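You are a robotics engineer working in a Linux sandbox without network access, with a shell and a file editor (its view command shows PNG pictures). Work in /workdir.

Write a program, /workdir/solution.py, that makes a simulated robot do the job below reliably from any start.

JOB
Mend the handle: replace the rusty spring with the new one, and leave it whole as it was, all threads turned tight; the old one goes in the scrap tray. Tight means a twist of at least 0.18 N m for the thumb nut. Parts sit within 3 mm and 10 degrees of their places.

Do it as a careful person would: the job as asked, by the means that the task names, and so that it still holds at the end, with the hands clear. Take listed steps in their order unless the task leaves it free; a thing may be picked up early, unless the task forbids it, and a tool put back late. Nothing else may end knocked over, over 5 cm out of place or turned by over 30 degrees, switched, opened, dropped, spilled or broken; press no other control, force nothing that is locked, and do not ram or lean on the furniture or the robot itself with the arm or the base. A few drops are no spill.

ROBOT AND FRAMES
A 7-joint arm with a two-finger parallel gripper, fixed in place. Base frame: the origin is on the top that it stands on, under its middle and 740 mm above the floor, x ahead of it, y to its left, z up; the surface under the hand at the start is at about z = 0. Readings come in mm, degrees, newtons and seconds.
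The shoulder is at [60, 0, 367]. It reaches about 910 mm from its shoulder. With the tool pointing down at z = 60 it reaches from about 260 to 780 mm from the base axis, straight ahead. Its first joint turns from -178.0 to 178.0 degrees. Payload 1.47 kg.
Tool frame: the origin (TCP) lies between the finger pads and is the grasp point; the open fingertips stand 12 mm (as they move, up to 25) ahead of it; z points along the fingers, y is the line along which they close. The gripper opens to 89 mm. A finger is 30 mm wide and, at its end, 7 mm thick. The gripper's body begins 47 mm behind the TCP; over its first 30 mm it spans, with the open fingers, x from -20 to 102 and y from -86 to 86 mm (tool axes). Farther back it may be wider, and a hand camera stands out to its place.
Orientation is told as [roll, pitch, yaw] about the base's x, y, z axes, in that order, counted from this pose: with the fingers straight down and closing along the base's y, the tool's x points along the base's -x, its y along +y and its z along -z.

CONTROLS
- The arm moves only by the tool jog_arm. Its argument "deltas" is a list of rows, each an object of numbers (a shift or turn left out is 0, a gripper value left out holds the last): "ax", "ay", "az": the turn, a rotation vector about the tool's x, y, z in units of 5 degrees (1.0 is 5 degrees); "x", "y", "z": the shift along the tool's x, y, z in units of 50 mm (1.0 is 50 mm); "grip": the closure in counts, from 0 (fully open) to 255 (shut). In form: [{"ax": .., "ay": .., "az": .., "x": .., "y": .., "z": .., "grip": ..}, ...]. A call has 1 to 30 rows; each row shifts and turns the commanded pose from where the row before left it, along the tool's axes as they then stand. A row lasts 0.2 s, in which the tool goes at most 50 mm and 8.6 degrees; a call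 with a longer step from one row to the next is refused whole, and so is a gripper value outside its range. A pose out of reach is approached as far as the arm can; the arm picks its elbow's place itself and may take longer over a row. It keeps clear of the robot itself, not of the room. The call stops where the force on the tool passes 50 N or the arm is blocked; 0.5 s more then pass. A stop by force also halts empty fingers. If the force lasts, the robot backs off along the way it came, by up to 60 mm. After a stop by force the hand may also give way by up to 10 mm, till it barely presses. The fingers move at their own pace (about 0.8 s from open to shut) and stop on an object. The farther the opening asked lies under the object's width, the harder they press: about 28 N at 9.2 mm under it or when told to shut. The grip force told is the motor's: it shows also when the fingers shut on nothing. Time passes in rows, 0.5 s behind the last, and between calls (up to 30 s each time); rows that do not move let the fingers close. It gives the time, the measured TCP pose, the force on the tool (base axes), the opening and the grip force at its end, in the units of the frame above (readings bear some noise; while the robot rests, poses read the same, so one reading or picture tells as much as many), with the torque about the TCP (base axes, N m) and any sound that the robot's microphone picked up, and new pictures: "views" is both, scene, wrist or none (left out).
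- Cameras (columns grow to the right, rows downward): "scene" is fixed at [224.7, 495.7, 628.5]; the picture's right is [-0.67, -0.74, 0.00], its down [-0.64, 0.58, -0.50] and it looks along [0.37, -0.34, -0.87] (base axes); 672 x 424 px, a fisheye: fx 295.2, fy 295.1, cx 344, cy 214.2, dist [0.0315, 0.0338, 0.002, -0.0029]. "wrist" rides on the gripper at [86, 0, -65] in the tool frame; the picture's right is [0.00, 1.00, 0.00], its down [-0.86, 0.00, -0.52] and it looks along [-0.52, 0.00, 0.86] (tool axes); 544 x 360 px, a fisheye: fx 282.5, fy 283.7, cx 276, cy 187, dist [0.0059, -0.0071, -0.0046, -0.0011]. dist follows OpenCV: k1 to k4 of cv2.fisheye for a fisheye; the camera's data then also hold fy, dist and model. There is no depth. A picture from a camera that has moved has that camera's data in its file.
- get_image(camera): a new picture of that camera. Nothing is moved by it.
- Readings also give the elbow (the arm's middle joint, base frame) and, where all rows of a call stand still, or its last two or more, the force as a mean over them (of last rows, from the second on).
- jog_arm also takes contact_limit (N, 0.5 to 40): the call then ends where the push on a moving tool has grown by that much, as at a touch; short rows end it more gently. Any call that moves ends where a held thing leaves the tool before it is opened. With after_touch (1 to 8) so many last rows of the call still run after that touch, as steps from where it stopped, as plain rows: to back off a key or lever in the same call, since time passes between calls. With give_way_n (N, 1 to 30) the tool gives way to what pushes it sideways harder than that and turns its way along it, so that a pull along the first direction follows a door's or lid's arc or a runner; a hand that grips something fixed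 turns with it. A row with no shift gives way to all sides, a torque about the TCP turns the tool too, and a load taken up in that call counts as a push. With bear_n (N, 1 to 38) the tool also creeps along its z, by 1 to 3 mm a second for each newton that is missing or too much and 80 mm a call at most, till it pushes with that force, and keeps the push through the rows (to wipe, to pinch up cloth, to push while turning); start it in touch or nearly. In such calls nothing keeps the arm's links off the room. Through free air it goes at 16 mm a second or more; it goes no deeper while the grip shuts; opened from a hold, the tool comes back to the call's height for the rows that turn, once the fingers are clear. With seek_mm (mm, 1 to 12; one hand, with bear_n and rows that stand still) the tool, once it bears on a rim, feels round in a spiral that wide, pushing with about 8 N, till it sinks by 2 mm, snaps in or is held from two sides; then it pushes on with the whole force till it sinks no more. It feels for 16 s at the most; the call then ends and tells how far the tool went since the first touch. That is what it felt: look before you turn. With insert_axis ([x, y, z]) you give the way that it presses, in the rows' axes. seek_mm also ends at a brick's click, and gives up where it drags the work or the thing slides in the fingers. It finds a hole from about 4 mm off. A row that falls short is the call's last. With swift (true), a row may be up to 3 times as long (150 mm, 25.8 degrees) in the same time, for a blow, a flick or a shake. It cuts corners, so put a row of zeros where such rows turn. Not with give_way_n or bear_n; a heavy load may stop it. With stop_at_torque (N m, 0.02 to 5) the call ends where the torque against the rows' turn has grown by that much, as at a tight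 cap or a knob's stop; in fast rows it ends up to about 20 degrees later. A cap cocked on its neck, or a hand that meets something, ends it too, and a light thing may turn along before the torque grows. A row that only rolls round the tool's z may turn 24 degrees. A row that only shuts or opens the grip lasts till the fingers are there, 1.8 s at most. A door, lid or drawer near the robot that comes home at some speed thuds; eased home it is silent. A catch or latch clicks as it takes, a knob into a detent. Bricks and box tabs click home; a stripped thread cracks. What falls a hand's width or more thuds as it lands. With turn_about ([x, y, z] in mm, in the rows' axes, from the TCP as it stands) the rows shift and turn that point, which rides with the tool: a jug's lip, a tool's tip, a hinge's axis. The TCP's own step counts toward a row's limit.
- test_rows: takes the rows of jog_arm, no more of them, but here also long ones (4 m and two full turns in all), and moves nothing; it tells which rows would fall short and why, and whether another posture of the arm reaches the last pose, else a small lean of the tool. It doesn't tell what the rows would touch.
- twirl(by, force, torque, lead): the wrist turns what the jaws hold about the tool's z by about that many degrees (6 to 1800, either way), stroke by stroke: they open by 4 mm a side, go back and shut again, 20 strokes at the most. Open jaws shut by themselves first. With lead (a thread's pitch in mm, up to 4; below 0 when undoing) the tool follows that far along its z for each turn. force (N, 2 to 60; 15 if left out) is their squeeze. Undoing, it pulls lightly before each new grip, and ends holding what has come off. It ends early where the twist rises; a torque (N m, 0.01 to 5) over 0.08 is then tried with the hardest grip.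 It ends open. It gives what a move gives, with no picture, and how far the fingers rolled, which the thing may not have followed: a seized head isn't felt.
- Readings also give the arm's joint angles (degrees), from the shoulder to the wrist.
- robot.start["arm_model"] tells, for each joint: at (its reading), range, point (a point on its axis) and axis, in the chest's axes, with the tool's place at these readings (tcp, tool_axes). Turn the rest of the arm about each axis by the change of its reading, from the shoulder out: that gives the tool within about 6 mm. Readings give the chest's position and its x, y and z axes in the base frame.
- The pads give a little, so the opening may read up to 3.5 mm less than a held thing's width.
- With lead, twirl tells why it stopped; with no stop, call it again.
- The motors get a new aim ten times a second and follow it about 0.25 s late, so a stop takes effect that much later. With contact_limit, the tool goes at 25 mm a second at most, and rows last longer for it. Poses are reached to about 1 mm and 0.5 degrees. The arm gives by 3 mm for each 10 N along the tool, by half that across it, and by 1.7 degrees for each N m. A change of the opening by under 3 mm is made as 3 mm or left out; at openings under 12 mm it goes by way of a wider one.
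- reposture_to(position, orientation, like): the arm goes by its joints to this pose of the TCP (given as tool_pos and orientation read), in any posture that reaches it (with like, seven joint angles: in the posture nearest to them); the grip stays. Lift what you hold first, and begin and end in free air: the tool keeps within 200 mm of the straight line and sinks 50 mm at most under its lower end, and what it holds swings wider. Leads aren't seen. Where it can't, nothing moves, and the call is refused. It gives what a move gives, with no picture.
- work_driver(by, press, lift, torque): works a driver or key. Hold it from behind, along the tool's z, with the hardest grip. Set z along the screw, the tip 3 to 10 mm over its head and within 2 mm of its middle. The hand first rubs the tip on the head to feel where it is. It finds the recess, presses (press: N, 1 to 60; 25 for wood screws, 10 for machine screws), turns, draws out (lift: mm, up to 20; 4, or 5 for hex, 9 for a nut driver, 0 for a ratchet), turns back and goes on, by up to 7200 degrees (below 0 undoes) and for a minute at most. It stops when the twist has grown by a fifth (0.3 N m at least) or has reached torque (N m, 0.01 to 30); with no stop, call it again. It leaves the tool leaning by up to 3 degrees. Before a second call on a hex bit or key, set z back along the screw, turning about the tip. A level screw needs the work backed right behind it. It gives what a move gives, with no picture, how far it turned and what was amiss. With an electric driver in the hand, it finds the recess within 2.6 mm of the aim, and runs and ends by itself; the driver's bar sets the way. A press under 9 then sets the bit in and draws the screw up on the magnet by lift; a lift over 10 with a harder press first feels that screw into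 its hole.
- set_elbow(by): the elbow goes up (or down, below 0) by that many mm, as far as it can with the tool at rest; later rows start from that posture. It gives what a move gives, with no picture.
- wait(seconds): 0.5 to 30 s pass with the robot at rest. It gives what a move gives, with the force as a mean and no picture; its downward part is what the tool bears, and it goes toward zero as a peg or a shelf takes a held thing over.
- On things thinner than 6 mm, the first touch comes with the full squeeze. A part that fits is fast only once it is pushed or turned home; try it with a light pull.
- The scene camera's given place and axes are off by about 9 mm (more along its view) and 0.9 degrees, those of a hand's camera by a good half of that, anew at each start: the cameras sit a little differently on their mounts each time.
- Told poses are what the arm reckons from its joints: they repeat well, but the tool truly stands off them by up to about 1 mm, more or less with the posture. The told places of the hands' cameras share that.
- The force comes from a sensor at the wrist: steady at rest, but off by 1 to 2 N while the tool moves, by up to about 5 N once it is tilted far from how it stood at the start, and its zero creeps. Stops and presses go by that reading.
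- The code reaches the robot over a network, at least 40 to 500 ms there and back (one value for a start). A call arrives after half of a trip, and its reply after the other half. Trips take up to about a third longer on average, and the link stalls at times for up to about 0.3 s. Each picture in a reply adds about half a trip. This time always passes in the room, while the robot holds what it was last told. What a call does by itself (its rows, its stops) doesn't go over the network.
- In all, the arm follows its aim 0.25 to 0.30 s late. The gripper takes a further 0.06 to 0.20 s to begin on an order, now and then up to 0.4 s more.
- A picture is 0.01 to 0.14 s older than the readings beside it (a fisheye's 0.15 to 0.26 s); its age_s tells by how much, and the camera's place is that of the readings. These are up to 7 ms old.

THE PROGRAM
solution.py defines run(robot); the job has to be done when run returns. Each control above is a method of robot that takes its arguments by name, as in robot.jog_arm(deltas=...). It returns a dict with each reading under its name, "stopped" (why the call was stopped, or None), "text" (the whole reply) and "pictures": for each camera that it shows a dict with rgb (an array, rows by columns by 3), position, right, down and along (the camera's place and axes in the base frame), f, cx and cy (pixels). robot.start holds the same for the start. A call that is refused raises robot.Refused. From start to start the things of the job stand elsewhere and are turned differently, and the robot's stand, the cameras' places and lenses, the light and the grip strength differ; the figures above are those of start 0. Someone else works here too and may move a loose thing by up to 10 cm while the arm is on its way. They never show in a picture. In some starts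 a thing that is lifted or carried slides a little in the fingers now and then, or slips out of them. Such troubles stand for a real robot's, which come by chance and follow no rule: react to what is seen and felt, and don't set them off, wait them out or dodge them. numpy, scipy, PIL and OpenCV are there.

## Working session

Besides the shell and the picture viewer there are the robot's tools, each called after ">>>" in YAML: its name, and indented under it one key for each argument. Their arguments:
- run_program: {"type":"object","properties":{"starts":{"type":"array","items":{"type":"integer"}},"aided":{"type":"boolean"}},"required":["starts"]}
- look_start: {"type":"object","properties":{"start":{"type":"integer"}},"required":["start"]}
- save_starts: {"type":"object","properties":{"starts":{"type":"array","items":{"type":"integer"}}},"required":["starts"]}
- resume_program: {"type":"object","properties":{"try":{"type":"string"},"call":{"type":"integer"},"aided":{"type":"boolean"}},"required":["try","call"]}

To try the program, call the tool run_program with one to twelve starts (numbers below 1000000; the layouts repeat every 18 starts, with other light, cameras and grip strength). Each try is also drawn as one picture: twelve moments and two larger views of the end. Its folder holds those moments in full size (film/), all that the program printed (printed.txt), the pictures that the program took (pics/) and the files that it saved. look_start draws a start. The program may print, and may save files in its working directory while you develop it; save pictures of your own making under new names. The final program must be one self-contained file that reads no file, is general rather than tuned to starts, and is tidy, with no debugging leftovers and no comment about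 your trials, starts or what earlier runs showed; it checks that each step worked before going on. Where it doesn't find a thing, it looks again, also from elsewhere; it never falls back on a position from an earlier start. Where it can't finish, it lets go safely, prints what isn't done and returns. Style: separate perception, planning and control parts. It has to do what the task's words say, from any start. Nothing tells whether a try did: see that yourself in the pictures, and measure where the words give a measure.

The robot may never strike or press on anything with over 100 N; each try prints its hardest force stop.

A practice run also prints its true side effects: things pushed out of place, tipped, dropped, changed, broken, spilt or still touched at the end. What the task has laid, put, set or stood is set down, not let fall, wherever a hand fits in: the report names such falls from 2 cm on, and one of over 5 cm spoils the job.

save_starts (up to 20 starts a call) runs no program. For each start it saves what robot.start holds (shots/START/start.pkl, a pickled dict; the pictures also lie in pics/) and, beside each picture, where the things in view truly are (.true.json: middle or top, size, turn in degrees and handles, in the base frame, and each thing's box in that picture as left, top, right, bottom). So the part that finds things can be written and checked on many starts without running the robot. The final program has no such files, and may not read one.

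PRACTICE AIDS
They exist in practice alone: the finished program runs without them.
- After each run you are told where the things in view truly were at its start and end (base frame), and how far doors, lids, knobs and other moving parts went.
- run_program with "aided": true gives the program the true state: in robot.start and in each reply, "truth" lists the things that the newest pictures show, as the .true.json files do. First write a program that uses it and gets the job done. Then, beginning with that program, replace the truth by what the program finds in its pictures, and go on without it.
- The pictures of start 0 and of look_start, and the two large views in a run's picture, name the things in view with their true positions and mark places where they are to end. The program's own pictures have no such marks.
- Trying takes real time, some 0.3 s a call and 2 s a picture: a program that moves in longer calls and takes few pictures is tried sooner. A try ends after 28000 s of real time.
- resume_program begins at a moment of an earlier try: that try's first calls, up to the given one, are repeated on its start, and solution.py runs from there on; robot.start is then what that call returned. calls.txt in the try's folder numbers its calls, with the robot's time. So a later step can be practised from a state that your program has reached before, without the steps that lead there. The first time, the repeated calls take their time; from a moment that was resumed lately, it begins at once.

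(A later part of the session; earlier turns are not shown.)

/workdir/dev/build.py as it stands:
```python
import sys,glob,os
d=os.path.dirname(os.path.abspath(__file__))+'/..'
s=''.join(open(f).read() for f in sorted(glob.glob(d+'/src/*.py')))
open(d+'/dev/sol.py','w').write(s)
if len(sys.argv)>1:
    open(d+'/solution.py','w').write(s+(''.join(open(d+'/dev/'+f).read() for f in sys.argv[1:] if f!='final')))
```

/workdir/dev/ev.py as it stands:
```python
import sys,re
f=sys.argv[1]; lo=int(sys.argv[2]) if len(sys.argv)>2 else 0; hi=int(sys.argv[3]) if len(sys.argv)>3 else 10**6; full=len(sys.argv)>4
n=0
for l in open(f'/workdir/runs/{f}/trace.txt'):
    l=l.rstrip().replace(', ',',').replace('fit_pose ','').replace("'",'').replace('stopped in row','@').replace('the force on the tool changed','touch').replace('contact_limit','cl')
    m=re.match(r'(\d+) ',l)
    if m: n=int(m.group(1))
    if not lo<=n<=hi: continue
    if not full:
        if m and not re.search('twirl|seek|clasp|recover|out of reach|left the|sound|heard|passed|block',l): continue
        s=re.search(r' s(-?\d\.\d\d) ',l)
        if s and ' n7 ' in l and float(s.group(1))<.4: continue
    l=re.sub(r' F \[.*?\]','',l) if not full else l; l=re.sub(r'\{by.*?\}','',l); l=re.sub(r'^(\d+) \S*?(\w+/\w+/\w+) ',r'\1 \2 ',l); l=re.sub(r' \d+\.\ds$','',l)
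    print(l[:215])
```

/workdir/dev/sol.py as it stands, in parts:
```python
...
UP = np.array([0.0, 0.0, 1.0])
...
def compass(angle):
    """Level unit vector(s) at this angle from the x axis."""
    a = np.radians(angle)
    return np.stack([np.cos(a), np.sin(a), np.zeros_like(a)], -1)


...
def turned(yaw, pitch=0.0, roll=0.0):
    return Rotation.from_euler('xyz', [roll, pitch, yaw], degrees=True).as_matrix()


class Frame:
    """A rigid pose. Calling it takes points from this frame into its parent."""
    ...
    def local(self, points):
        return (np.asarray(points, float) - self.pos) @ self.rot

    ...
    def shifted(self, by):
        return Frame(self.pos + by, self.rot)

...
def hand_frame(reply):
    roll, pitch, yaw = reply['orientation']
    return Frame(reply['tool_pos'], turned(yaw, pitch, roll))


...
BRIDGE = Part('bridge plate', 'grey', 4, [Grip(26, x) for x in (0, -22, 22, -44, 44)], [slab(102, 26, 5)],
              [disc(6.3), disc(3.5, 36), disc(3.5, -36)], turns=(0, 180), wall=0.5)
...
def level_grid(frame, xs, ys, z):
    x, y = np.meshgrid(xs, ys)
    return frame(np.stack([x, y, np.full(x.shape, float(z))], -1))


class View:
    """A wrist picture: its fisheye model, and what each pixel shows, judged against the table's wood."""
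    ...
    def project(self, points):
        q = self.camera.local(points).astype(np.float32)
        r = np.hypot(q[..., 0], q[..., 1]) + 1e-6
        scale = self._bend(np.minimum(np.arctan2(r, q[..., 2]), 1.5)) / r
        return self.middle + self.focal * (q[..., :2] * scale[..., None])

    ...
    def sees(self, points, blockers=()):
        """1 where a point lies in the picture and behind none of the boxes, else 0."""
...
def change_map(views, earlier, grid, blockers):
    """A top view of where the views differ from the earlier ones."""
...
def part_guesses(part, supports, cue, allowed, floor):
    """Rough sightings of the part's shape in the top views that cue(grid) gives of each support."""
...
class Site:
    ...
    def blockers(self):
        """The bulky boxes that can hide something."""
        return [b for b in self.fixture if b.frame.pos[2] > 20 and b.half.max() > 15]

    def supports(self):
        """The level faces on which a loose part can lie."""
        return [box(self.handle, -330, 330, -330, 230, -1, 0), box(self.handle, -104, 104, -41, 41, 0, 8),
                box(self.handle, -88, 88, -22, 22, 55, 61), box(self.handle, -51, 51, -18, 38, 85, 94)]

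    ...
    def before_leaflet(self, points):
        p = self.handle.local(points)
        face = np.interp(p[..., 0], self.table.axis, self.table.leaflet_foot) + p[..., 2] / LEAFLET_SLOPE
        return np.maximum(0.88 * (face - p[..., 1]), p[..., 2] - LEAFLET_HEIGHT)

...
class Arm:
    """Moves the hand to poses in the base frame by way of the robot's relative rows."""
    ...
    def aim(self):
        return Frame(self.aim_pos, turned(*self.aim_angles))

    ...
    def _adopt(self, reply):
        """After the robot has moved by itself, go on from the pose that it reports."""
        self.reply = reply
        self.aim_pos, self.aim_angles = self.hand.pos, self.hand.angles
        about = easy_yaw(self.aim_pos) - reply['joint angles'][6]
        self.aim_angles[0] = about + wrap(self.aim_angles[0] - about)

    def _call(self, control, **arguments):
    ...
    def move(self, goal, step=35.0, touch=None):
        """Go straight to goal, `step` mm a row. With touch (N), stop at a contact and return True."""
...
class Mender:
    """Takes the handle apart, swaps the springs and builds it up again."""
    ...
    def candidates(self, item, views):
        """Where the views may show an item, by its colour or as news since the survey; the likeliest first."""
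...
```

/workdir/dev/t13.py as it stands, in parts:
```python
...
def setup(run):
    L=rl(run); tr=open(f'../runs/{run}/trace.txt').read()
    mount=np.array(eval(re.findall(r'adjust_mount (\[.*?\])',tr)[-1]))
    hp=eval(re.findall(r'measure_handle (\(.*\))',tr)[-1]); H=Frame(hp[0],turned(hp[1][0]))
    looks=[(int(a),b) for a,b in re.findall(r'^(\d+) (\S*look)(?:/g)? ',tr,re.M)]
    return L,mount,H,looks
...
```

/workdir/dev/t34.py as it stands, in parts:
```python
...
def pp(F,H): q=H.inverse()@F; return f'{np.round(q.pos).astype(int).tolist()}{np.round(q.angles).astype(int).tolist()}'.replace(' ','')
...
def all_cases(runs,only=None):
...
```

```bash
cd /workdir/dev && python3 ev.py 029_start0 425 442 full | cut -c1-210; echo; python3 ev.py 029_start1 1014 1025 full | cut -c1-210; python3 - <<'EOF'
from t33 import *
for run,ns in (('029_start0',range(436,440)),('029_start1',range(1020,1023))):
    L=rl(run)
    for n in ns: print(n,[{a:round(b,2) for a,b in r.items() if abs(b)>.004} for r in L[n][1].get('deltas',[])][:2],len(L[n][1].get('deltas',[])),L[n][2]['wrist_torque'],L[n][2]['text'].count('sound'))
EOF
```

```text
425 find_grasp/drag/move t1301 [452.5,183.8,28.2] [0.2,5.9,-90.2] F [1.3,0.4,2.5] g 0.0 j [-4,35,22,135,-32,12,-45] {cl: 15}
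426 find_grasp/drag/move t1303 [452.1,178.8,74.8] [-0.1,6.2,-89.8] F [0.8,0.0,-0.4] g 0.0 j [-13,28,32,138,-26,19,-51]
427 find_grasp/drag/move t1304 [451.7,178.6,149.6] [-0.1,6.2,-89.9] F [0.4,-0.2,-0.4] g 0.0 j [-26,15,47,139,-10,29,-61]
428 find_grasp/drag/grip t1306 [452.1,179.0,149.6] [-0.1,6.2,-89.9] F [0.5,-0.2,-0.2] g 69.7 j [-26,15,47,139,-10,29,-61]
429 inspect/travel/move t1310 [451.7,171.2,149.9] [0.1,0.2,148.6] F [0.7,-0.2,-0.1] g 69.7 j [0,11,23,138,-9,32,61]
430 locate/inspect/look t1311 [451.8,171.1,150.0] [0.1,0.2,148.7] F [0.7,-0.2,-0.2] g 69.7 j [0,11,23,138,-9,32,61] {views: wrist}
431 inspect/travel/move t1313 [451.8,171.2,149.4] [0.0,0.2,-156.2] F [0.7,-0.1,-0.4] g 69.7 j [-7,12,30,138,-11,32,8]
432 locate/inspect/look t1314 [451.9,171.1,149.5] [0.0,0.2,-156.4] F [0.6,-0.1,-0.2] g 69.7 j [-7,12,30,138,-11,32,8] {views: wrist}
433 inspect/travel/move t1316 [452.0,171.0,150.7] [-0.2,-0.2,-101.3] F [0.5,-0.2,-0.4] g 69.7 j [-17,14,40,137,-16,34,-44]
434 locate/inspect/look t1317 [451.8,170.7,150.4] [-0.2,-0.2,-101.5] F [0.6,0.1,-0.1] g 69.7 j [-17,14,40,137,-16,34,-43] {views: wrist}
   # bridge plate n3 ([451.7,172.3,2.2],[-105.5,-1.3,-3.7]) d[0.0,0.2,0.1] s0.85
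   # bridge plate n3 ([451.8,172.3,2.3],[-105.5,-1.2,-3.6]) d[-0.1,0.1,-0.1] s0.85
   # bridge plate n3 ([451.7,172.3,2.2],[-105.5,-1.2,-4.9]) d[-0.1,-0.0,-0.3] s0.85
   # plan_grasp None
   # plan_drag (([451.7,160.0,29.6],[-90.0,-6.0,0.0]),array([ 6.,24., 0.]))
435 find_grasp/drag/grip t1323 [451.8,170.7,150.4] [-0.2,-0.2,-101.5] F [0.5,-0.1,-0.1] g 0.0 j [-17,14,40,137,-16,34,-43]
436 drag/travel/move t1324 [451.8,164.2,73.3] [0.1,-5.9,-90.3] F [0.6,-0.1,-0.3] g 0.0 j [-6,27,28,134,-38,30,-36]
437 find_grasp/drag/move t1327 [451.6,160.2,35.5] [0.2,-5.8,-90.3] F [0.5,0.0,-0.3] g 0.0 j [-2,33,22,132,-45,25,-31] {cl: 6}
438 find_grasp/drag/move t1329 [451.8,161.0,28.1] [-0.2,-6.2,-89.7] F [0.7,0.0,0.1] g 0.0 j [-2,34,21,131,-45,25,-31] {cl: 3} @ 6: touch by as much as was asked; the commanded pose now lies on the rows line,as 
439 find_grasp/drag/move t1329 [451.4,160.7,29.3] [0.1,-6.1,-89.8] F [0.7,-0.2,0.2] g 0.0 j [-1,34,21,131,-46,25,-31]  @ 1: the force on the tool passed its limit at 153 N (the readings are from after the stop)
   # SAID bridge plate: the arm was stopped: @ 1: the force on the tool passed its limit at 153 N (the readings are from after the stop); the commanded pose is now the measured one
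440 recover/grip t1331 [451.7,161.0,29.2] [-0.1,-6.1,-89.7] F [0.4,-0.4,2.3] g 33.9 j [-2,34,21,131,-45,25,-31]
441 recover/move t1334 [451.6,165.5,73.3] [0.0,-6.2,-89.8] F [0.4,-0.1,-0.4] g 33.9 j [-6,27,27,133,-38,30,-36] {cl: 20}
442 recover/move t1338 [452.2,166.0,149.2] [0.0,-6.2,-89.8] F [0.6,0.0,-0.4] g 33.9 j [-12,14,37,135,-23,38,-48] {cl: 20}

1014 pick_up/hover_over/look t3077 [248.9,-65.8,67.8] [-0.1,-0.2,126.5] F [-0.1,-0.2,-0.4] g 72.5 j [-38,2,28,180,27,-1,17] {views: wrist}
   # latch tongue n1 ([257.0,-60.5,2.0],[126.1,0.0,0.0]) d[-0.2,-0.2,0.0] s1.04
1015 pick_up/settle/move t3078 [249.5,-66.2,56.8] [-0.1,-0.2,125.9] F [-0.3,0.0,-0.2] g 72.5 j [-34,7,24,179,28,-6,16]
1016 pick_up/settle/move t3079 [248.7,-66.8,56.6] [-0.1,-0.2,126.0] F [-0.1,-0.1,-0.5] g 72.5 j [-34,7,24,179,28,-6,16]
1017 pick_up/settle/move t3080 [248.1,-65.9,56.5] [0.1,0.3,126.0] F [-0.1,-0.1,-0.4] g 72.8 j [-33,8,24,179,28,-7,16]
1018 pinch_height/feel_down/move t3083 [249.4,-66.9,26.2] [0.1,0.3,126.0] F [0.2,0.0,-0.8] g 72.5 j [-34,22,21,176,26,-19,15] {cl: 6}
1019 pinch_height/feel_down/move t3085 [248.9,-66.8,18.2] [0.2,-0.2,126.0] F [-0.3,0.0,0.2] g 72.8 j [-34,25,20,175,26,-20,15] {cl: 3} @ 6: touch by as much as was asked; the commanded pose now lies on the rows
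1020 pick_up/pinch_height/move t3086 [249.0,-65.6,21.8] [0.2,-0.2,126.6] F [-0.1,0.1,-0.3] g 72.5 j [-33,24,21,175,26,-19,15]
1021 pick_up/clasp/grip t3088 [249.0,-65.7,22.2] [0.0,0.3,126.6] F [-0.1,-0.4,1.7] g 56.0 j [-33,24,21,175,26,-20,15]
1022 pick_up/rise/move t3090 [248.6,-65.5,22.3] [-0.2,0.3,126.4] F [-0.2,-0.4,-0.8] g 56.0 j [3,26,-32,174,-38,-22,65]  @ 1: the force on the tool passed its limit at 58 N (the readings are from after the stop)
   # SAID latch tongue: the arm was stopped: @ 1: the force on the tool passed its limit at 58 N (the readings are from after the stop); the commanded pose is now the measured one
1023 recover/move t3093 [248.2,-64.9,67.0] [-0.2,0.3,126.4] F [-0.2,0.1,-1.1] g 56.0 j [-3,3,-30,179,-42,-2,62] {cl: 20}
1024 recover/move t3098 [247.8,-65.0,150.1] [-0.2,0.3,126.4] F [-0.4,0.1,-1.0] g 56.0 j [5,-44,-40,181,-41,43,59] {cl: 20}
   # plan_set_down ([439.4,27.1,22.2],[-179.5,0.3,0.0])
1025 set_down/travel/move t3101 [439.4,26.9,66.7] [0.0,0.1,-179.8] F [-0.5,-0.2,-0.9] g 56.0 j [37,22,-27,145,34,18,-22]
436 [{'x': -0.04, 'y': 0.01, 'z': 0.51, 'ax': -0.02, 'ay': -0.39, 'az': -0.76}, {'x': -0.02, 'y': 0.0, 'z': 0.51, 'ax': -0.05, 'ay': -0.39, 'az': -0.76}] 3 [0.0, 0.09, 0.02] 0
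437 [{'z': 0.1, 'az': -0.0}, {'z': 0.1, 'az': -0.0}] 8 [-0.02, 0.08, 0.03] 0
438 [{'z': 0.03, 'az': -0.01}, {'z': 0.03, 'az': -0.01}] 6 [0.01, 0.11, 0.02] 0
439 [{'z': 0.03}] 1 [0.01, 0.1, 0.02] 0
1020 [{'z': -0.04, 'ax': 0.02, 'ay': 0.02, 'az': -0.01}, {'z': -0.04, 'ax': 0.02, 'ay': 0.02, 'az': -0.01}] 2 [-0.01, 0.0, -0.05] 0
1021 [{'grip': 129}, {}] 3 [0.04, -0.01, -0.05] 0
1022 [{'z': -0.15}, {'z': -0.15}] 6 [0.06, -0.03, -0.04] 0
```

```bash
cd /workdir && grep -h "drag/move" runs/*/trace.txt | grep -c "'contact_limit': 15"; grep "passed its limit" runs/*/trace.txt | sed 's/orientation//' | grep -v SAID | awk '{printf "%s %s ",$1,$2; for(i=1;i<=NF;i++) if($i=="at") printf "%s N ", $(i+1); print ""}' | cut -c1-140; cd dev; python3 - <<'EOF'
import re,glob,numpy as np
# how often do the joints swing a lot in a small move near the table?
for f in sorted(glob.glob('/workdir/runs/0[12]*/trace.txt')):
    last=None
    for l in open(f):
        m=re.match(r'(\d+) (\S+) t\d+ (\[.*?\]) (\[.*?\]) F .*? j (\[.*?\])',l)
        if not m: continue
        p,o,j=(np.array(eval(m.group(k))) for k in (3,4,5))
        if last is not None and 'set_elbow' not in l and 'twirl' not in l and 'by' not in l and min(p[2],last[0][2])<45 and np.linalg.norm(p-last[0])<50 and np.abs(j-last[2]).max()>38:
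            print(f[14:26],m.group(1),m.group(2)[-28:],p.round(),last[2],j)
        last=p,o,j
EOF
```

```text
85
runs/014_start26/trace.txt:173 fit_plate/fetch/pick_up/clasp/grip 95 N 
runs/014_start26/trace.txt:206 fit_plate/fetch/pick_up/clasp/grip 50 N 
runs/014_start27/trace.txt:192 fit_plate/lower_into/seek 55 N 
runs/014_start27/trace.txt:290 fit_nut/fetch/pick_up/clasp/grip 53 N 
runs/014_start29/trace.txt:263 fit_nut/lower_into/seek 56 N 
runs/029_start0/trace.txt:439 grab/fetch/pick_up/hover_over/find_grasp/drag/move 153 N 
runs/029_start1/trace.txt:1022 grab/fetch/pick_up/rise/move 58 N 
017_start19/ 127 ring/fetch/pick_up/rise/move [ 168. -248.   73.] [-34  24 -15 156  83   6 -71] [-14  10 -40 166  44   9 -38]
029_start1/t 151 grab/fetch/pick_up/rise/move [296. -63.  70.] [ -25   24   24  164   61  -11 -167] [  20    6  -24  171   33    4 -140]
029_start1/t 1022 grab/fetch/pick_up/rise/move [249. -66.  22.] [-33  24  21 175  26 -20  15] [  3  26 -32 174 -38 -22  65]
```

```bash
cd /workdir && grep -n " 132[2-9]\.\| 1330\." runs/029_start0/calls.txt; cat > dev/press.py <<'EOF'


def run(robot):
    arm=Arm(robot); base=Frame([451.7,160.0,29.6],turned(-90,-6)); rng=np.random.default_rng(0)
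    along=compass(-105.5)
    for name,off,mode in (('hole/push',0,'push'),('solid/push',18,'push'),('hole/bear',0,'bear'),('solid/bear',18,'bear')):
        out=[]
        for k in range(10):
            hand=base.shifted(along*off+np.r_[rng.normal(0,.7,2),0])
            try:
                arm.move(hand.shifted(6*UP),step=2); t=arm.move(hand.shifted(-5*UP),step=2,touch=3)
                z=arm.hand.pos[2]
                if mode=='push': arm.move(arm.aim.shifted(-1.5*UP),step=2)
                else: arm._call(robot.jog_arm,deltas=[{}]*3,bear_n=4); arm._adopt(arm.reply)
                out.append(f"{z:.1f}>{arm.hand.pos[2]:.1f}:{arm.reply['contact_force'][2]:.0f}")
            except Trouble as e: out.append('STOP'+str(e).split(' at ')[-1][:5])
            arm.move(arm.aim.shifted(5*UP),step=2)
        print(name,' '.join(out))
EOF
python3 dev/build.py press.py
```

```text
451:451 1323.0 s jog_arm
452:452 1324.5 s jog_arm
453:453 1326.8 s jog_arm
454:454 1328.7 s jog_arm
455:455 1329.4 s jog_arm
```

>>> resume_program:
  try: "029_start0"
  call: 454
  aided: true

```text
start 0: the program ran to its end; ended at 1546 s after 158 calls; force stops 1, the hardest at 153 N; side effects: none; picture: runs/030_start0/film.png
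truly, at the start (base frame, mm): new spring middle [494.0, 161.0, 8.0], turned -41.0 degrees; latch tongue middle [448.0, 33.0, 87.0], turned -135.0 degrees; bridge plate middle [441.0, 40.0, 92.0], turned -135.0 degrees; thumb nut middle [466.0, 66.0, 102.0], turned -135.0 degrees; thumb nut middle [415.0, 15.0, 102.0], turned -135.0 degrees; handle scrap top [561.0, 210.0, 4.0], turned -132.0 degrees; handle leaflet middle [563.0, -108.0, 133.0], turned -134.0 degrees; scrap tray middle [561.0, 210.0, 12.0], turned -132.0 degrees
truly, at the end (base frame, mm): 
hole/push STOP153 N 29.1>29.0:2 29.1>29.0:3 28.9>28.8:2 29.1>29.0:2 29.2>29.1:2 29.2>29.1:3 29.0>29.0:2 29.2>29.1:2 29.0>28.9:3
solid/push 29.2>29.2:4 29.2>29.0:6 29.0>28.9:5 29.2>29.1:3 29.3>29.2:4 29.1>28.8:4 29.2>29.1:2 29.2>29.2:4 29.3>29.2:5 29.2>29.1:2
hole/bear 29.1>28.9:5 29.1>28.9:5 29.0>28.8:5 29.0>28.8:4 29.0>28.9:5 29.1>28.9:4 29.0>28.8:5 28.9>28.7:4 29.1>28.9:5 29.3>28.9:5
solid/bear 29.1>29.0:8 29.0>28.9:4 29.4>29.3:7 29.1>29.1:5 29.1>29.0:5 29.0>28.9:6 29.0>28.9:6 29.0>28.9:5 29.1>29.0:6 29.1>29.0:5
```

```bash
cd /workdir && cat > dev/press.py <<'EOF'


def run(robot):
    arm=Arm(robot); base=Frame([451.7,160.0,29.6],turned(-90,-6)); rng=np.random.default_rng(1)
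    along=compass(-105.5)
    try: arm.move(base.shifted(6*UP),step=2)
    except Trouble: pass
    for name,off in (('solid',18),('solid-',-18),('hole',0),('hole',0)):
        zs=[]; stops=[]
        for k in range(45):
            d=np.r_[rng.uniform(-3,3,2),0]; hand=base.shifted(along*off+d)
            try:
                arm.move(hand.shifted(5*UP),step=2); arm.move(hand.shifted(-5*UP),step=2,touch=3)
                zs.append(arm.hand.pos[2]); arm.move(arm.aim.shifted(-1.5*UP),step=2)
                arm.move(arm.aim.shifted(6*UP),step=2)
            except Trouble as e: stops.append((str(e).split(' at ')[-1][:5],d[:2].round(1).tolist())); arm.move(arm.aim.shifted(6*UP),step=2)
        print(name,np.round(np.percentile(zs,[0,10,50,100]),1),stops)
EOF
python3 dev/build.py press.py
```

```text
(no output)
```

>>> resume_program:
  try: "029_start0"
  call: 454
  aided: true

```text
start 0: the program ran to its end; ended at 2318 s after 721 calls; force stops 1, the hardest at 153 N; side effects: none; picture: runs/031_start0/film.png
truly, at the start (base frame, mm): new spring middle [494.0, 161.0, 8.0], turned -41.0 degrees; latch tongue middle [448.0, 33.0, 87.0], turned -135.0 degrees; bridge plate middle [441.0, 40.0, 92.0], turned -135.0 degrees; thumb nut middle [466.0, 66.0, 102.0], turned -135.0 degrees; thumb nut middle [415.0, 15.0, 102.0], turned -135.0 degrees; handle scrap top [561.0, 210.0, 4.0], turned -132.0 degrees; handle leaflet middle [563.0, -108.0, 133.0], turned -134.0 degrees; scrap tray middle [561.0, 210.0, 12.0], turned -132.0 degrees
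truly, at the end (base frame, mm): 
solid [28.8 28.9 29.1 29.7] []
solid- [24.9 25.  26.1 29. ] []
hole [24.9 25.  25.2 28.1] []
hole [24.9 25.  25.1 25.4] []
```

```bash
cd /workdir && cp dev/solution_v5.py solution.py; cd dev; python3 t33.py 029_start{0,1,3}; python3 ev.py 029_start0 573 700 | grep -v "n7 \|long edge" | cut -c1-190 | head -24; echo; grep "SAID" ../runs/029_start{3,5}/trace.txt | cut -c16-120
```

```text
029_start0 bridge 572 [-26.  60.  13.] [102.0, 26.0, 4.0] 177
029_start1 bridge 476 [-35. -76.  32.] [102.0, 26.0, 4.0] 13
029_start3 tongue 498 [21.  0. 76.] [36.0, 56.0, 4.0] 61
573 recover/grip t1607 [362.5,49.7,149.3] [0.0,-0.3,-129.3] g 34.4 j [3,-9,7,162,2,28,-43]
   # bridge plate n3 ([438.3,35.8,97.7],[-140.4,7.7,55.6]) d[0.3,-0.6,-0.5] s0.28
   # bridge plate n3 ([442.6,36.4,101.9],[-139.2,9.4,-79.0]) d[0.4,0.1,-1.1] s0.27
   # bridge plate n3 ([442.4,34.7,95.8],[-135.3,0.3,-57.4]) d[-0.1,-0.5,-0.1] s0.27
   # bridge plate n3 ([444.5,36.4,103.4],[-137.9,7.2,-77.4]) d[0.4,-0.8,-1.1] s0.27
   # bridge plate n3 ([437.5,41.1,97.9],[-127.9,22.6,28.8]) d[0.1,0.4,0.2] s0.25
   # bridge plate n3 ([438.3,38.9,102.3],[-131.2,12.5,-36.6]) d[-0.2,-0.0,0.1] s0.25
602 inspect/travel/move t1688 [151.8,78.2,319.7] [0.2,-0.1,-101.8] g 88.5 j [36,-84,3,167,3,97,-42]  out of reach,approached as far as the arm can: row 9 (row 9: the arm would meet the robot
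607 inspect/travel/move t1708 [-24.1,154.8,335.1] [0.2,0.2,-57.1] g 88.5 j [85,-72,21,160,20,91,-31]  out of reach,approached as far as the arm can: row 12 (row 12: the arm would meet the ro
610 inspect/relax/move t1713 [-23.8,155.4,380.1] [0.0,0.2,-57.2] g 88.5 j [83,-70,19,152,18,96,-31] {cl: 20} out of reach,approached as far as the arm can: row 1 (row 1: the arm would meet t
612 inspect/travel/move t1717 [-136.5,299.7,328.1] [0.2,-0.1,-41.7] g 88.5 j [174,-31,-44,137,-23,68,5]  out of reach,approached as far as the arm can: row 3 (row 3: the arm would meet the r
REFUSED reposture_to it found no way there; nothing moved
   # SAID bridge plate: a call was refused: it found no way there; nothing moved
   # bridge plate n3 ([441.4,39.4,97.3],[-135.5,-0.6,55.3]) d[0.1,0.6,-0.6] s0.29
   # bridge plate n3 ([440.2,34.6,101.5],[-132.6,9.8,76.2]) d[-0.5,-0.8,0.4] s0.28
   # bridge plate n3 ([442.1,39.7,84.9],[-134.1,3.4,2.2]) d[0.4,0.0,-0.9] s0.27
639 inspect/travel/move t1793 [205.1,67.7,319.0] [-0.1,0.0,-55.6] g 88.5 j [76,-86,-30,162,-30,101,-57]  out of reach,approached as far as the arm can: row 8 (row 8: the arm would meet the r
644 inspect/travel/move t1813 [-23.1,125.2,333.1] [0.1,-0.3,-57.5] g 88.5 j [75,-85,26,161,26,102,-39]  out of reach,approached as far as the arm can: row 14 (row 14: the arm would meet the 
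647 inspect/relax/move t1818 [-34.3,142.9,380.5] [0.0,-0.2,-57.6] g 88.5 j [72,-76,24,151,24,103,-38] {cl: 20} out of reach,approached as far as the arm can: row 1 (row 1: the arm would meet
REFUSED reposture_to it found no way there; nothing moved
   # SAID bridge plate: a call was refused: it found no way there; nothing moved
   # FAIL bridge a call was refused: it found no way there; nothing moved
655 take_from_seat/clasp/grip t1833 [446.6,33.2,106.4] [0.1,-0.1,-135.2] g 56.0 j [38,14,-30,146,18,23,-53]
   # plan_set_down ([347.8,245.4,21.4],[-135.2,-0.1,0.0])

rt3/trace.txt:   # SAID bridge plate: there is no room to grip the bridge plate
rt3/trace.txt:   # SAID bridge plate: there is no room to grip the bridge plate
rt3/trace.txt:   # SAID bridge plate: there is no room to grip the bridge plate
rt3/trace.txt:   # SAID bridge plate: there is no room to grip the bridge plate
rt3/trace.txt:   # SAID bridge plate: there is no room to grip the bridge plate
rt3/trace.txt:   # SAID bridge plate: there is no room to grip the bridge plate
rt3/trace.txt:   # SAID bridge plate: there is no room to grip the bridge plate
rt3/trace.txt:   # SAID bridge plate: there is no room to grip the bridge plate
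rt3/trace.txt:   # SAID latch tongue: the latch tongue was not found
rt3/trace.txt:   # SAID latch tongue: there is no room to grip the latch tongue
rt3/trace.txt:   # SAID latch tongue: the latch tongue was not found
rt3/trace.txt:   # SAID latch tongue: the latch tongue was not found
rt3/trace.txt:   # SAID latch tongue: the latch tongue was not found
rt3/trace.txt:   # SAID latch tongue: the latch tongue was not found
rt5/trace.txt:   # SAID latch tongue: there is no room to grip the latch tongue
rt5/trace.txt:   # SAID latch tongue: there is no room to grip the latch tongue
rt5/trace.txt:   # SAID latch tongue: there is no room to grip the latch tongue
rt5/trace.txt:   # SAID latch tongue: there is no room to grip the latch tongue
rt5/trace.txt:   # SAID latch tongue: there is no room to grip the latch tongue
rt5/trace.txt:   # SAID latch tongue: there is no room to grip the latch tongue
rt5/trace.txt:   # SAID latch tongue: there is no room to grip the latch tongue
rt5/trace.txt:   # SAID latch tongue: there is no room to grip the latch tongue
```

View /tmp/a.png

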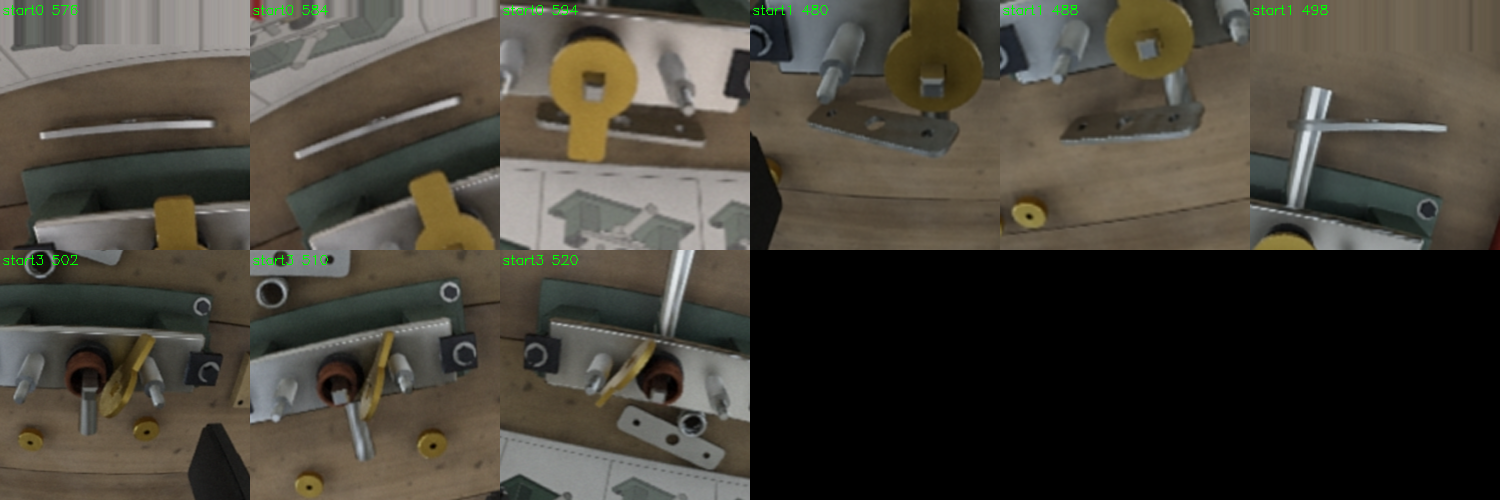

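```bash
cd /workdir/dev && cat > t40.py <<'EOF'
from t34 import *
ims=[]
for run in ('029_start5','029_start0','029_start1'):
    L,mount,H,looks=setup(run)
    best=[]
    for i,n in looks[:200]:
        v=View(L[i][2],mount); P=np.array([[110.,0,0],[60,90,0],[60,-90,0],[100,0,120]])
        best.append((v.sees(P).sum()-np.linalg.norm(v.camera.pos)/2000,i))
    for _,i in sorted(best)[::-1][:40:20]:
        v=View(L[i][2],mount); im=L[i][2]['pictures']['wrist']['rgb'][:,:,::-1].copy()
        for r,z,col in ((100,0,(0,255,0)),(130,0,(0,0,255)),(100,100,(255,0,0))):
            for p in v.project(r*compass(np.arange(-100,100,5.))+z*UP): cv2.circle(im,tuple(p.round().astype(int).tolist()),1,col,-1)
        ims.append(im)
cv2.imwrite('/tmp/a.png',np.vstack([np.hstack(ims[::2]),np.hstack(ims[1::2])]))
EOF
python3 t40.py; cat > t41.py <<'EOF'
from t34 import *
for c,L,mount,site,it,pos in all_cases(sys.argv[1:],['FAIL']):
    H=site.handle; looks=setup(c['run'])[3]
    m=Mender.__new__(Mender); m.site=site; m.surveyed=[View(L[i][2],mount) for i,n in looks if 'survey' in n][-10:-3]
    V=[View(L[i][2],mount) for i,_ in c['looks'][3:10]]
    print(c['run'],c['name'],np.round(H.local(pos)),[(pp(s.pose,H),round(float(s.score),2)) for s in m.candidates(it,V)[:5]])
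EOF
python3 t41.py 029_start{0,1,3}
```

```text
029_start0 bridge [-26.  60.  13.] [('[-26,60,12][-3,0,90]', 1.03), ('[-2,0,96][0,0,0]', 0.67), ('[-39,0,96][0,0,0]', 0.61), ('[-43,-6,63][165,0,0]', 0.6), ('[16,0,96][0,0,0]', 0.56)]
029_start1 bridge [-35. -76.  32.] [('[0,0,96][0,0,0]', 0.64), ('[-37,-9,63][165,0,0]', 0.58), ('[-38,0,96][0,0,0]', 0.57), ('[-159,-170,2][15,0,0]', 0.49), ('[36,-2,96][0,0,0]', 0.49)]
029_start3 tongue [21.  0. 76.] [('[17,-7,63][-30,0,0]', 0.74), ('[-38,-2,96][-105,0,0]', 0.64), ('[-37,13,10][-90,0,0]', 0.63), ('[-3,30,63][150,0,0]', 0.58), ('[-17,11,10][75,0,0]', 0.56)]
```

View /tmp/a.png

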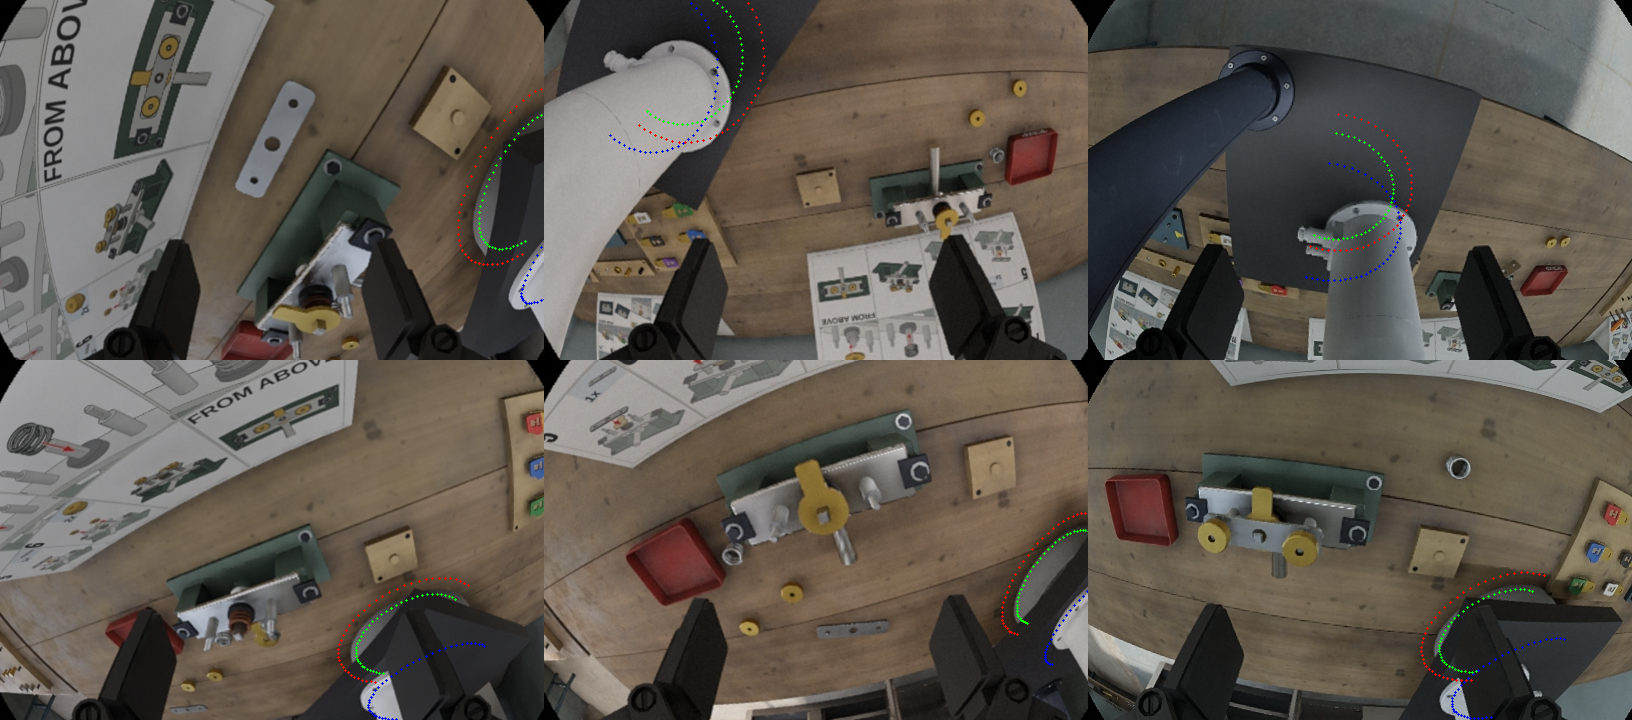

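```bash
cd /workdir/dev && python3 ev.py 029_start0 590 603 full | grep " n7 \|inspect" | awk '{s=$NF; sub("s","",s); if ($1!="#" || s+0>0.45) print}' | cut -c1-170 | head -24
```

```text
   # scrap tray n7 ([560.0,209.4,12.0],[-131.8,0.0,0.0]) d[-0.3,2.2,0.0] s0.70
   # bridge plate n7 ([454.9,94.1,5.6],[-135.0,0.0,0.0]) d[-2.5,-1.0,-4.4] s0.53
   # bridge plate n7 ([454.9,94.6,2.8],[-135.0,0.0,0.0]) d[-1.5,1.3,0.8] s0.56
595 inspect/travel/move t1673 [441.0,40.9,150.4] [0.1,-0.2,131.4] F [0.2,0.0,-0.4] g 88.5 j [1,4,5,147,0,30,55]
596 search/inspect/look t1674 [441.0,40.8,150.4] [0.1,-0.2,131.3] F [0.1,0.0,-0.3] g 88.5 j [1,4,5,147,0,30,55] {views: wrist}
597 inspect/travel/move t1676 [440.5,41.9,149.9] [0.1,0.0,-173.7] F [0.2,-0.1,-0.4] g 88.5 j [-1,4,7,147,-1,30,1]
598 search/inspect/look t1677 [440.5,41.9,149.9] [0.1,0.0,-173.8] F [0.3,-0.1,-0.2] g 88.5 j [-1,4,7,147,-1,30,1] {views: wrist}
599 inspect/travel/move t1679 [440.4,42.0,149.6] [0.0,0.1,-119.0] F [0.1,-0.1,-0.5] g 88.5 j [-4,4,10,147,-1,30,-54]
600 search/inspect/look t1680 [440.4,42.0,149.7] [0.0,0.1,-119.2] F [-0.1,0.1,-0.5] g 88.5 j [-3,4,10,147,-1,30,-54] {views: wrist}
601 inspect/travel/move t1684 [439.6,41.6,320.7] [0.1,0.1,-119.2] F [0.0,0.1,-0.2] g 88.5 j [-3,-17,8,135,3,61,-57]
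602 inspect/travel/move t1688 [151.8,78.2,319.7] [0.2,-0.1,-101.8] F [0.2,0.3,-0.1] g 88.5 j [36,-84,3,167,3,97,-42]  out of reach,approached as far as the arm can: row 9
603 search/inspect/look t1688 [152.1,78.3,320.2] [0.0,-0.1,-101.9] F [0.2,0.1,-0.4] g 88.5 j [36,-84,3,167,3,97,-42] {views: wrist}
```

```bash
cd /workdir/dev && python3 ev.py 029_start0 594 594 full | grep " n7 " | grep -v tray | awk '{print $2,$(NF-2),$NF}' | sed 's/,-*[0-9.]*,-*[0-9.]*\])//' | awk '$1=="bridge"{printf "\n%s %s", $2,$3; k=0} $1=="long"{k++; if(k==7) printf "  edge %s %s", $2,$3}'; echo; python3 - <<'EOF'
from t34 import *
for c,L,mount,site,it,pos in all_cases(['029_start0'],['FAIL']):
    H=site.handle; looks=setup(c['run'])[3]; S=[View(L[i][2],mount) for i,n in looks if 'survey' in n][-10:-3]
    V=[View(L[i][2],mount) for i,_ in c['looks'][3:10]]
    gs=part_guesses(BRIDGE,site.supports(),lambda g:change_map(V,S,g,site.blockers()),lambda p:site.before_leaflet(p)>0,.15)
    print(pos,[(pp(g.pose,H),round(float(g.score),2)) for g in gs])
    ax=np.arange(-390,390,1.5); ch,seen=change_map(V,S,level_grid(H,ax,ax[::-1],3),site.blockers()); A=[ch*seen]
for c,L,mount,site,it,pos in all_cases(['029_start1'],['FAIL']):
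    H=site.handle; looks=setup(c['run'])[3]; S=[View(L[i][2],mount) for i,n in looks if 'survey' in n][-10:-3]
    V=[View(L[i][2],mount) for i,_ in c['looks'][3:10]]
    for z in (3,25): ch,seen=change_map(V,S,level_grid(H,ax,ax[::-1],z),site.blockers()); A.append(ch*seen)
cv2.imwrite('/tmp/a.png',(np.hstack(A)*255).astype(np.uint8))
EOF
```

```text
([454.9,94.1,5.6],[-135.0 s0.53
([409.3,557.0,1.4],[-136.3 s0.12  edge ([437.5,549.3,12.7],[-131.4 s0.17
([384.3,23.6,6.2],[-135.1 s0.44
([454.9,94.6,2.8],[-135.0 s0.56
([332.7,482.8,2.5],[-134.3 s0.30  edge ([333.3,479.0,13.7],[-135.3 s0.23
([314.7,465.0,2.6],[-135.4 s0.36  edge ([330.1,455.0,9.2],[-135.3 s0.40
([433.0,46.2,96.2],[-135.2 s0.22
([791.8,108.8,3.7],[-5.3 s0.05  edge ([790.8,118.8,19.8],[1.8 s0.07
([465.8,69.2,93.8],[-135.2 s0.22
([-72.1,66.6,4.1],[-25.1 s0.20  edge ([-74.7,68.3,21.2],[-45.6 s0.31
([426.2,30.2,94.5],[-136.1 s0.18
([413.1,13.9,95.3],[-121.4 s0.17
[500.  16.  13.] [('[-2,0,96][0,0,0]', 0.61), ('[-35,0,96][0,0,0]', 0.49), ('[33,0,96][0,0,0]', 0.49), ('[-165,-167,2][45,0,0]', 0.33), ('[-36,-3,63][0,0,0]', 0.32), ('[-34,55,10][0,0,0]', 0.31)]
```

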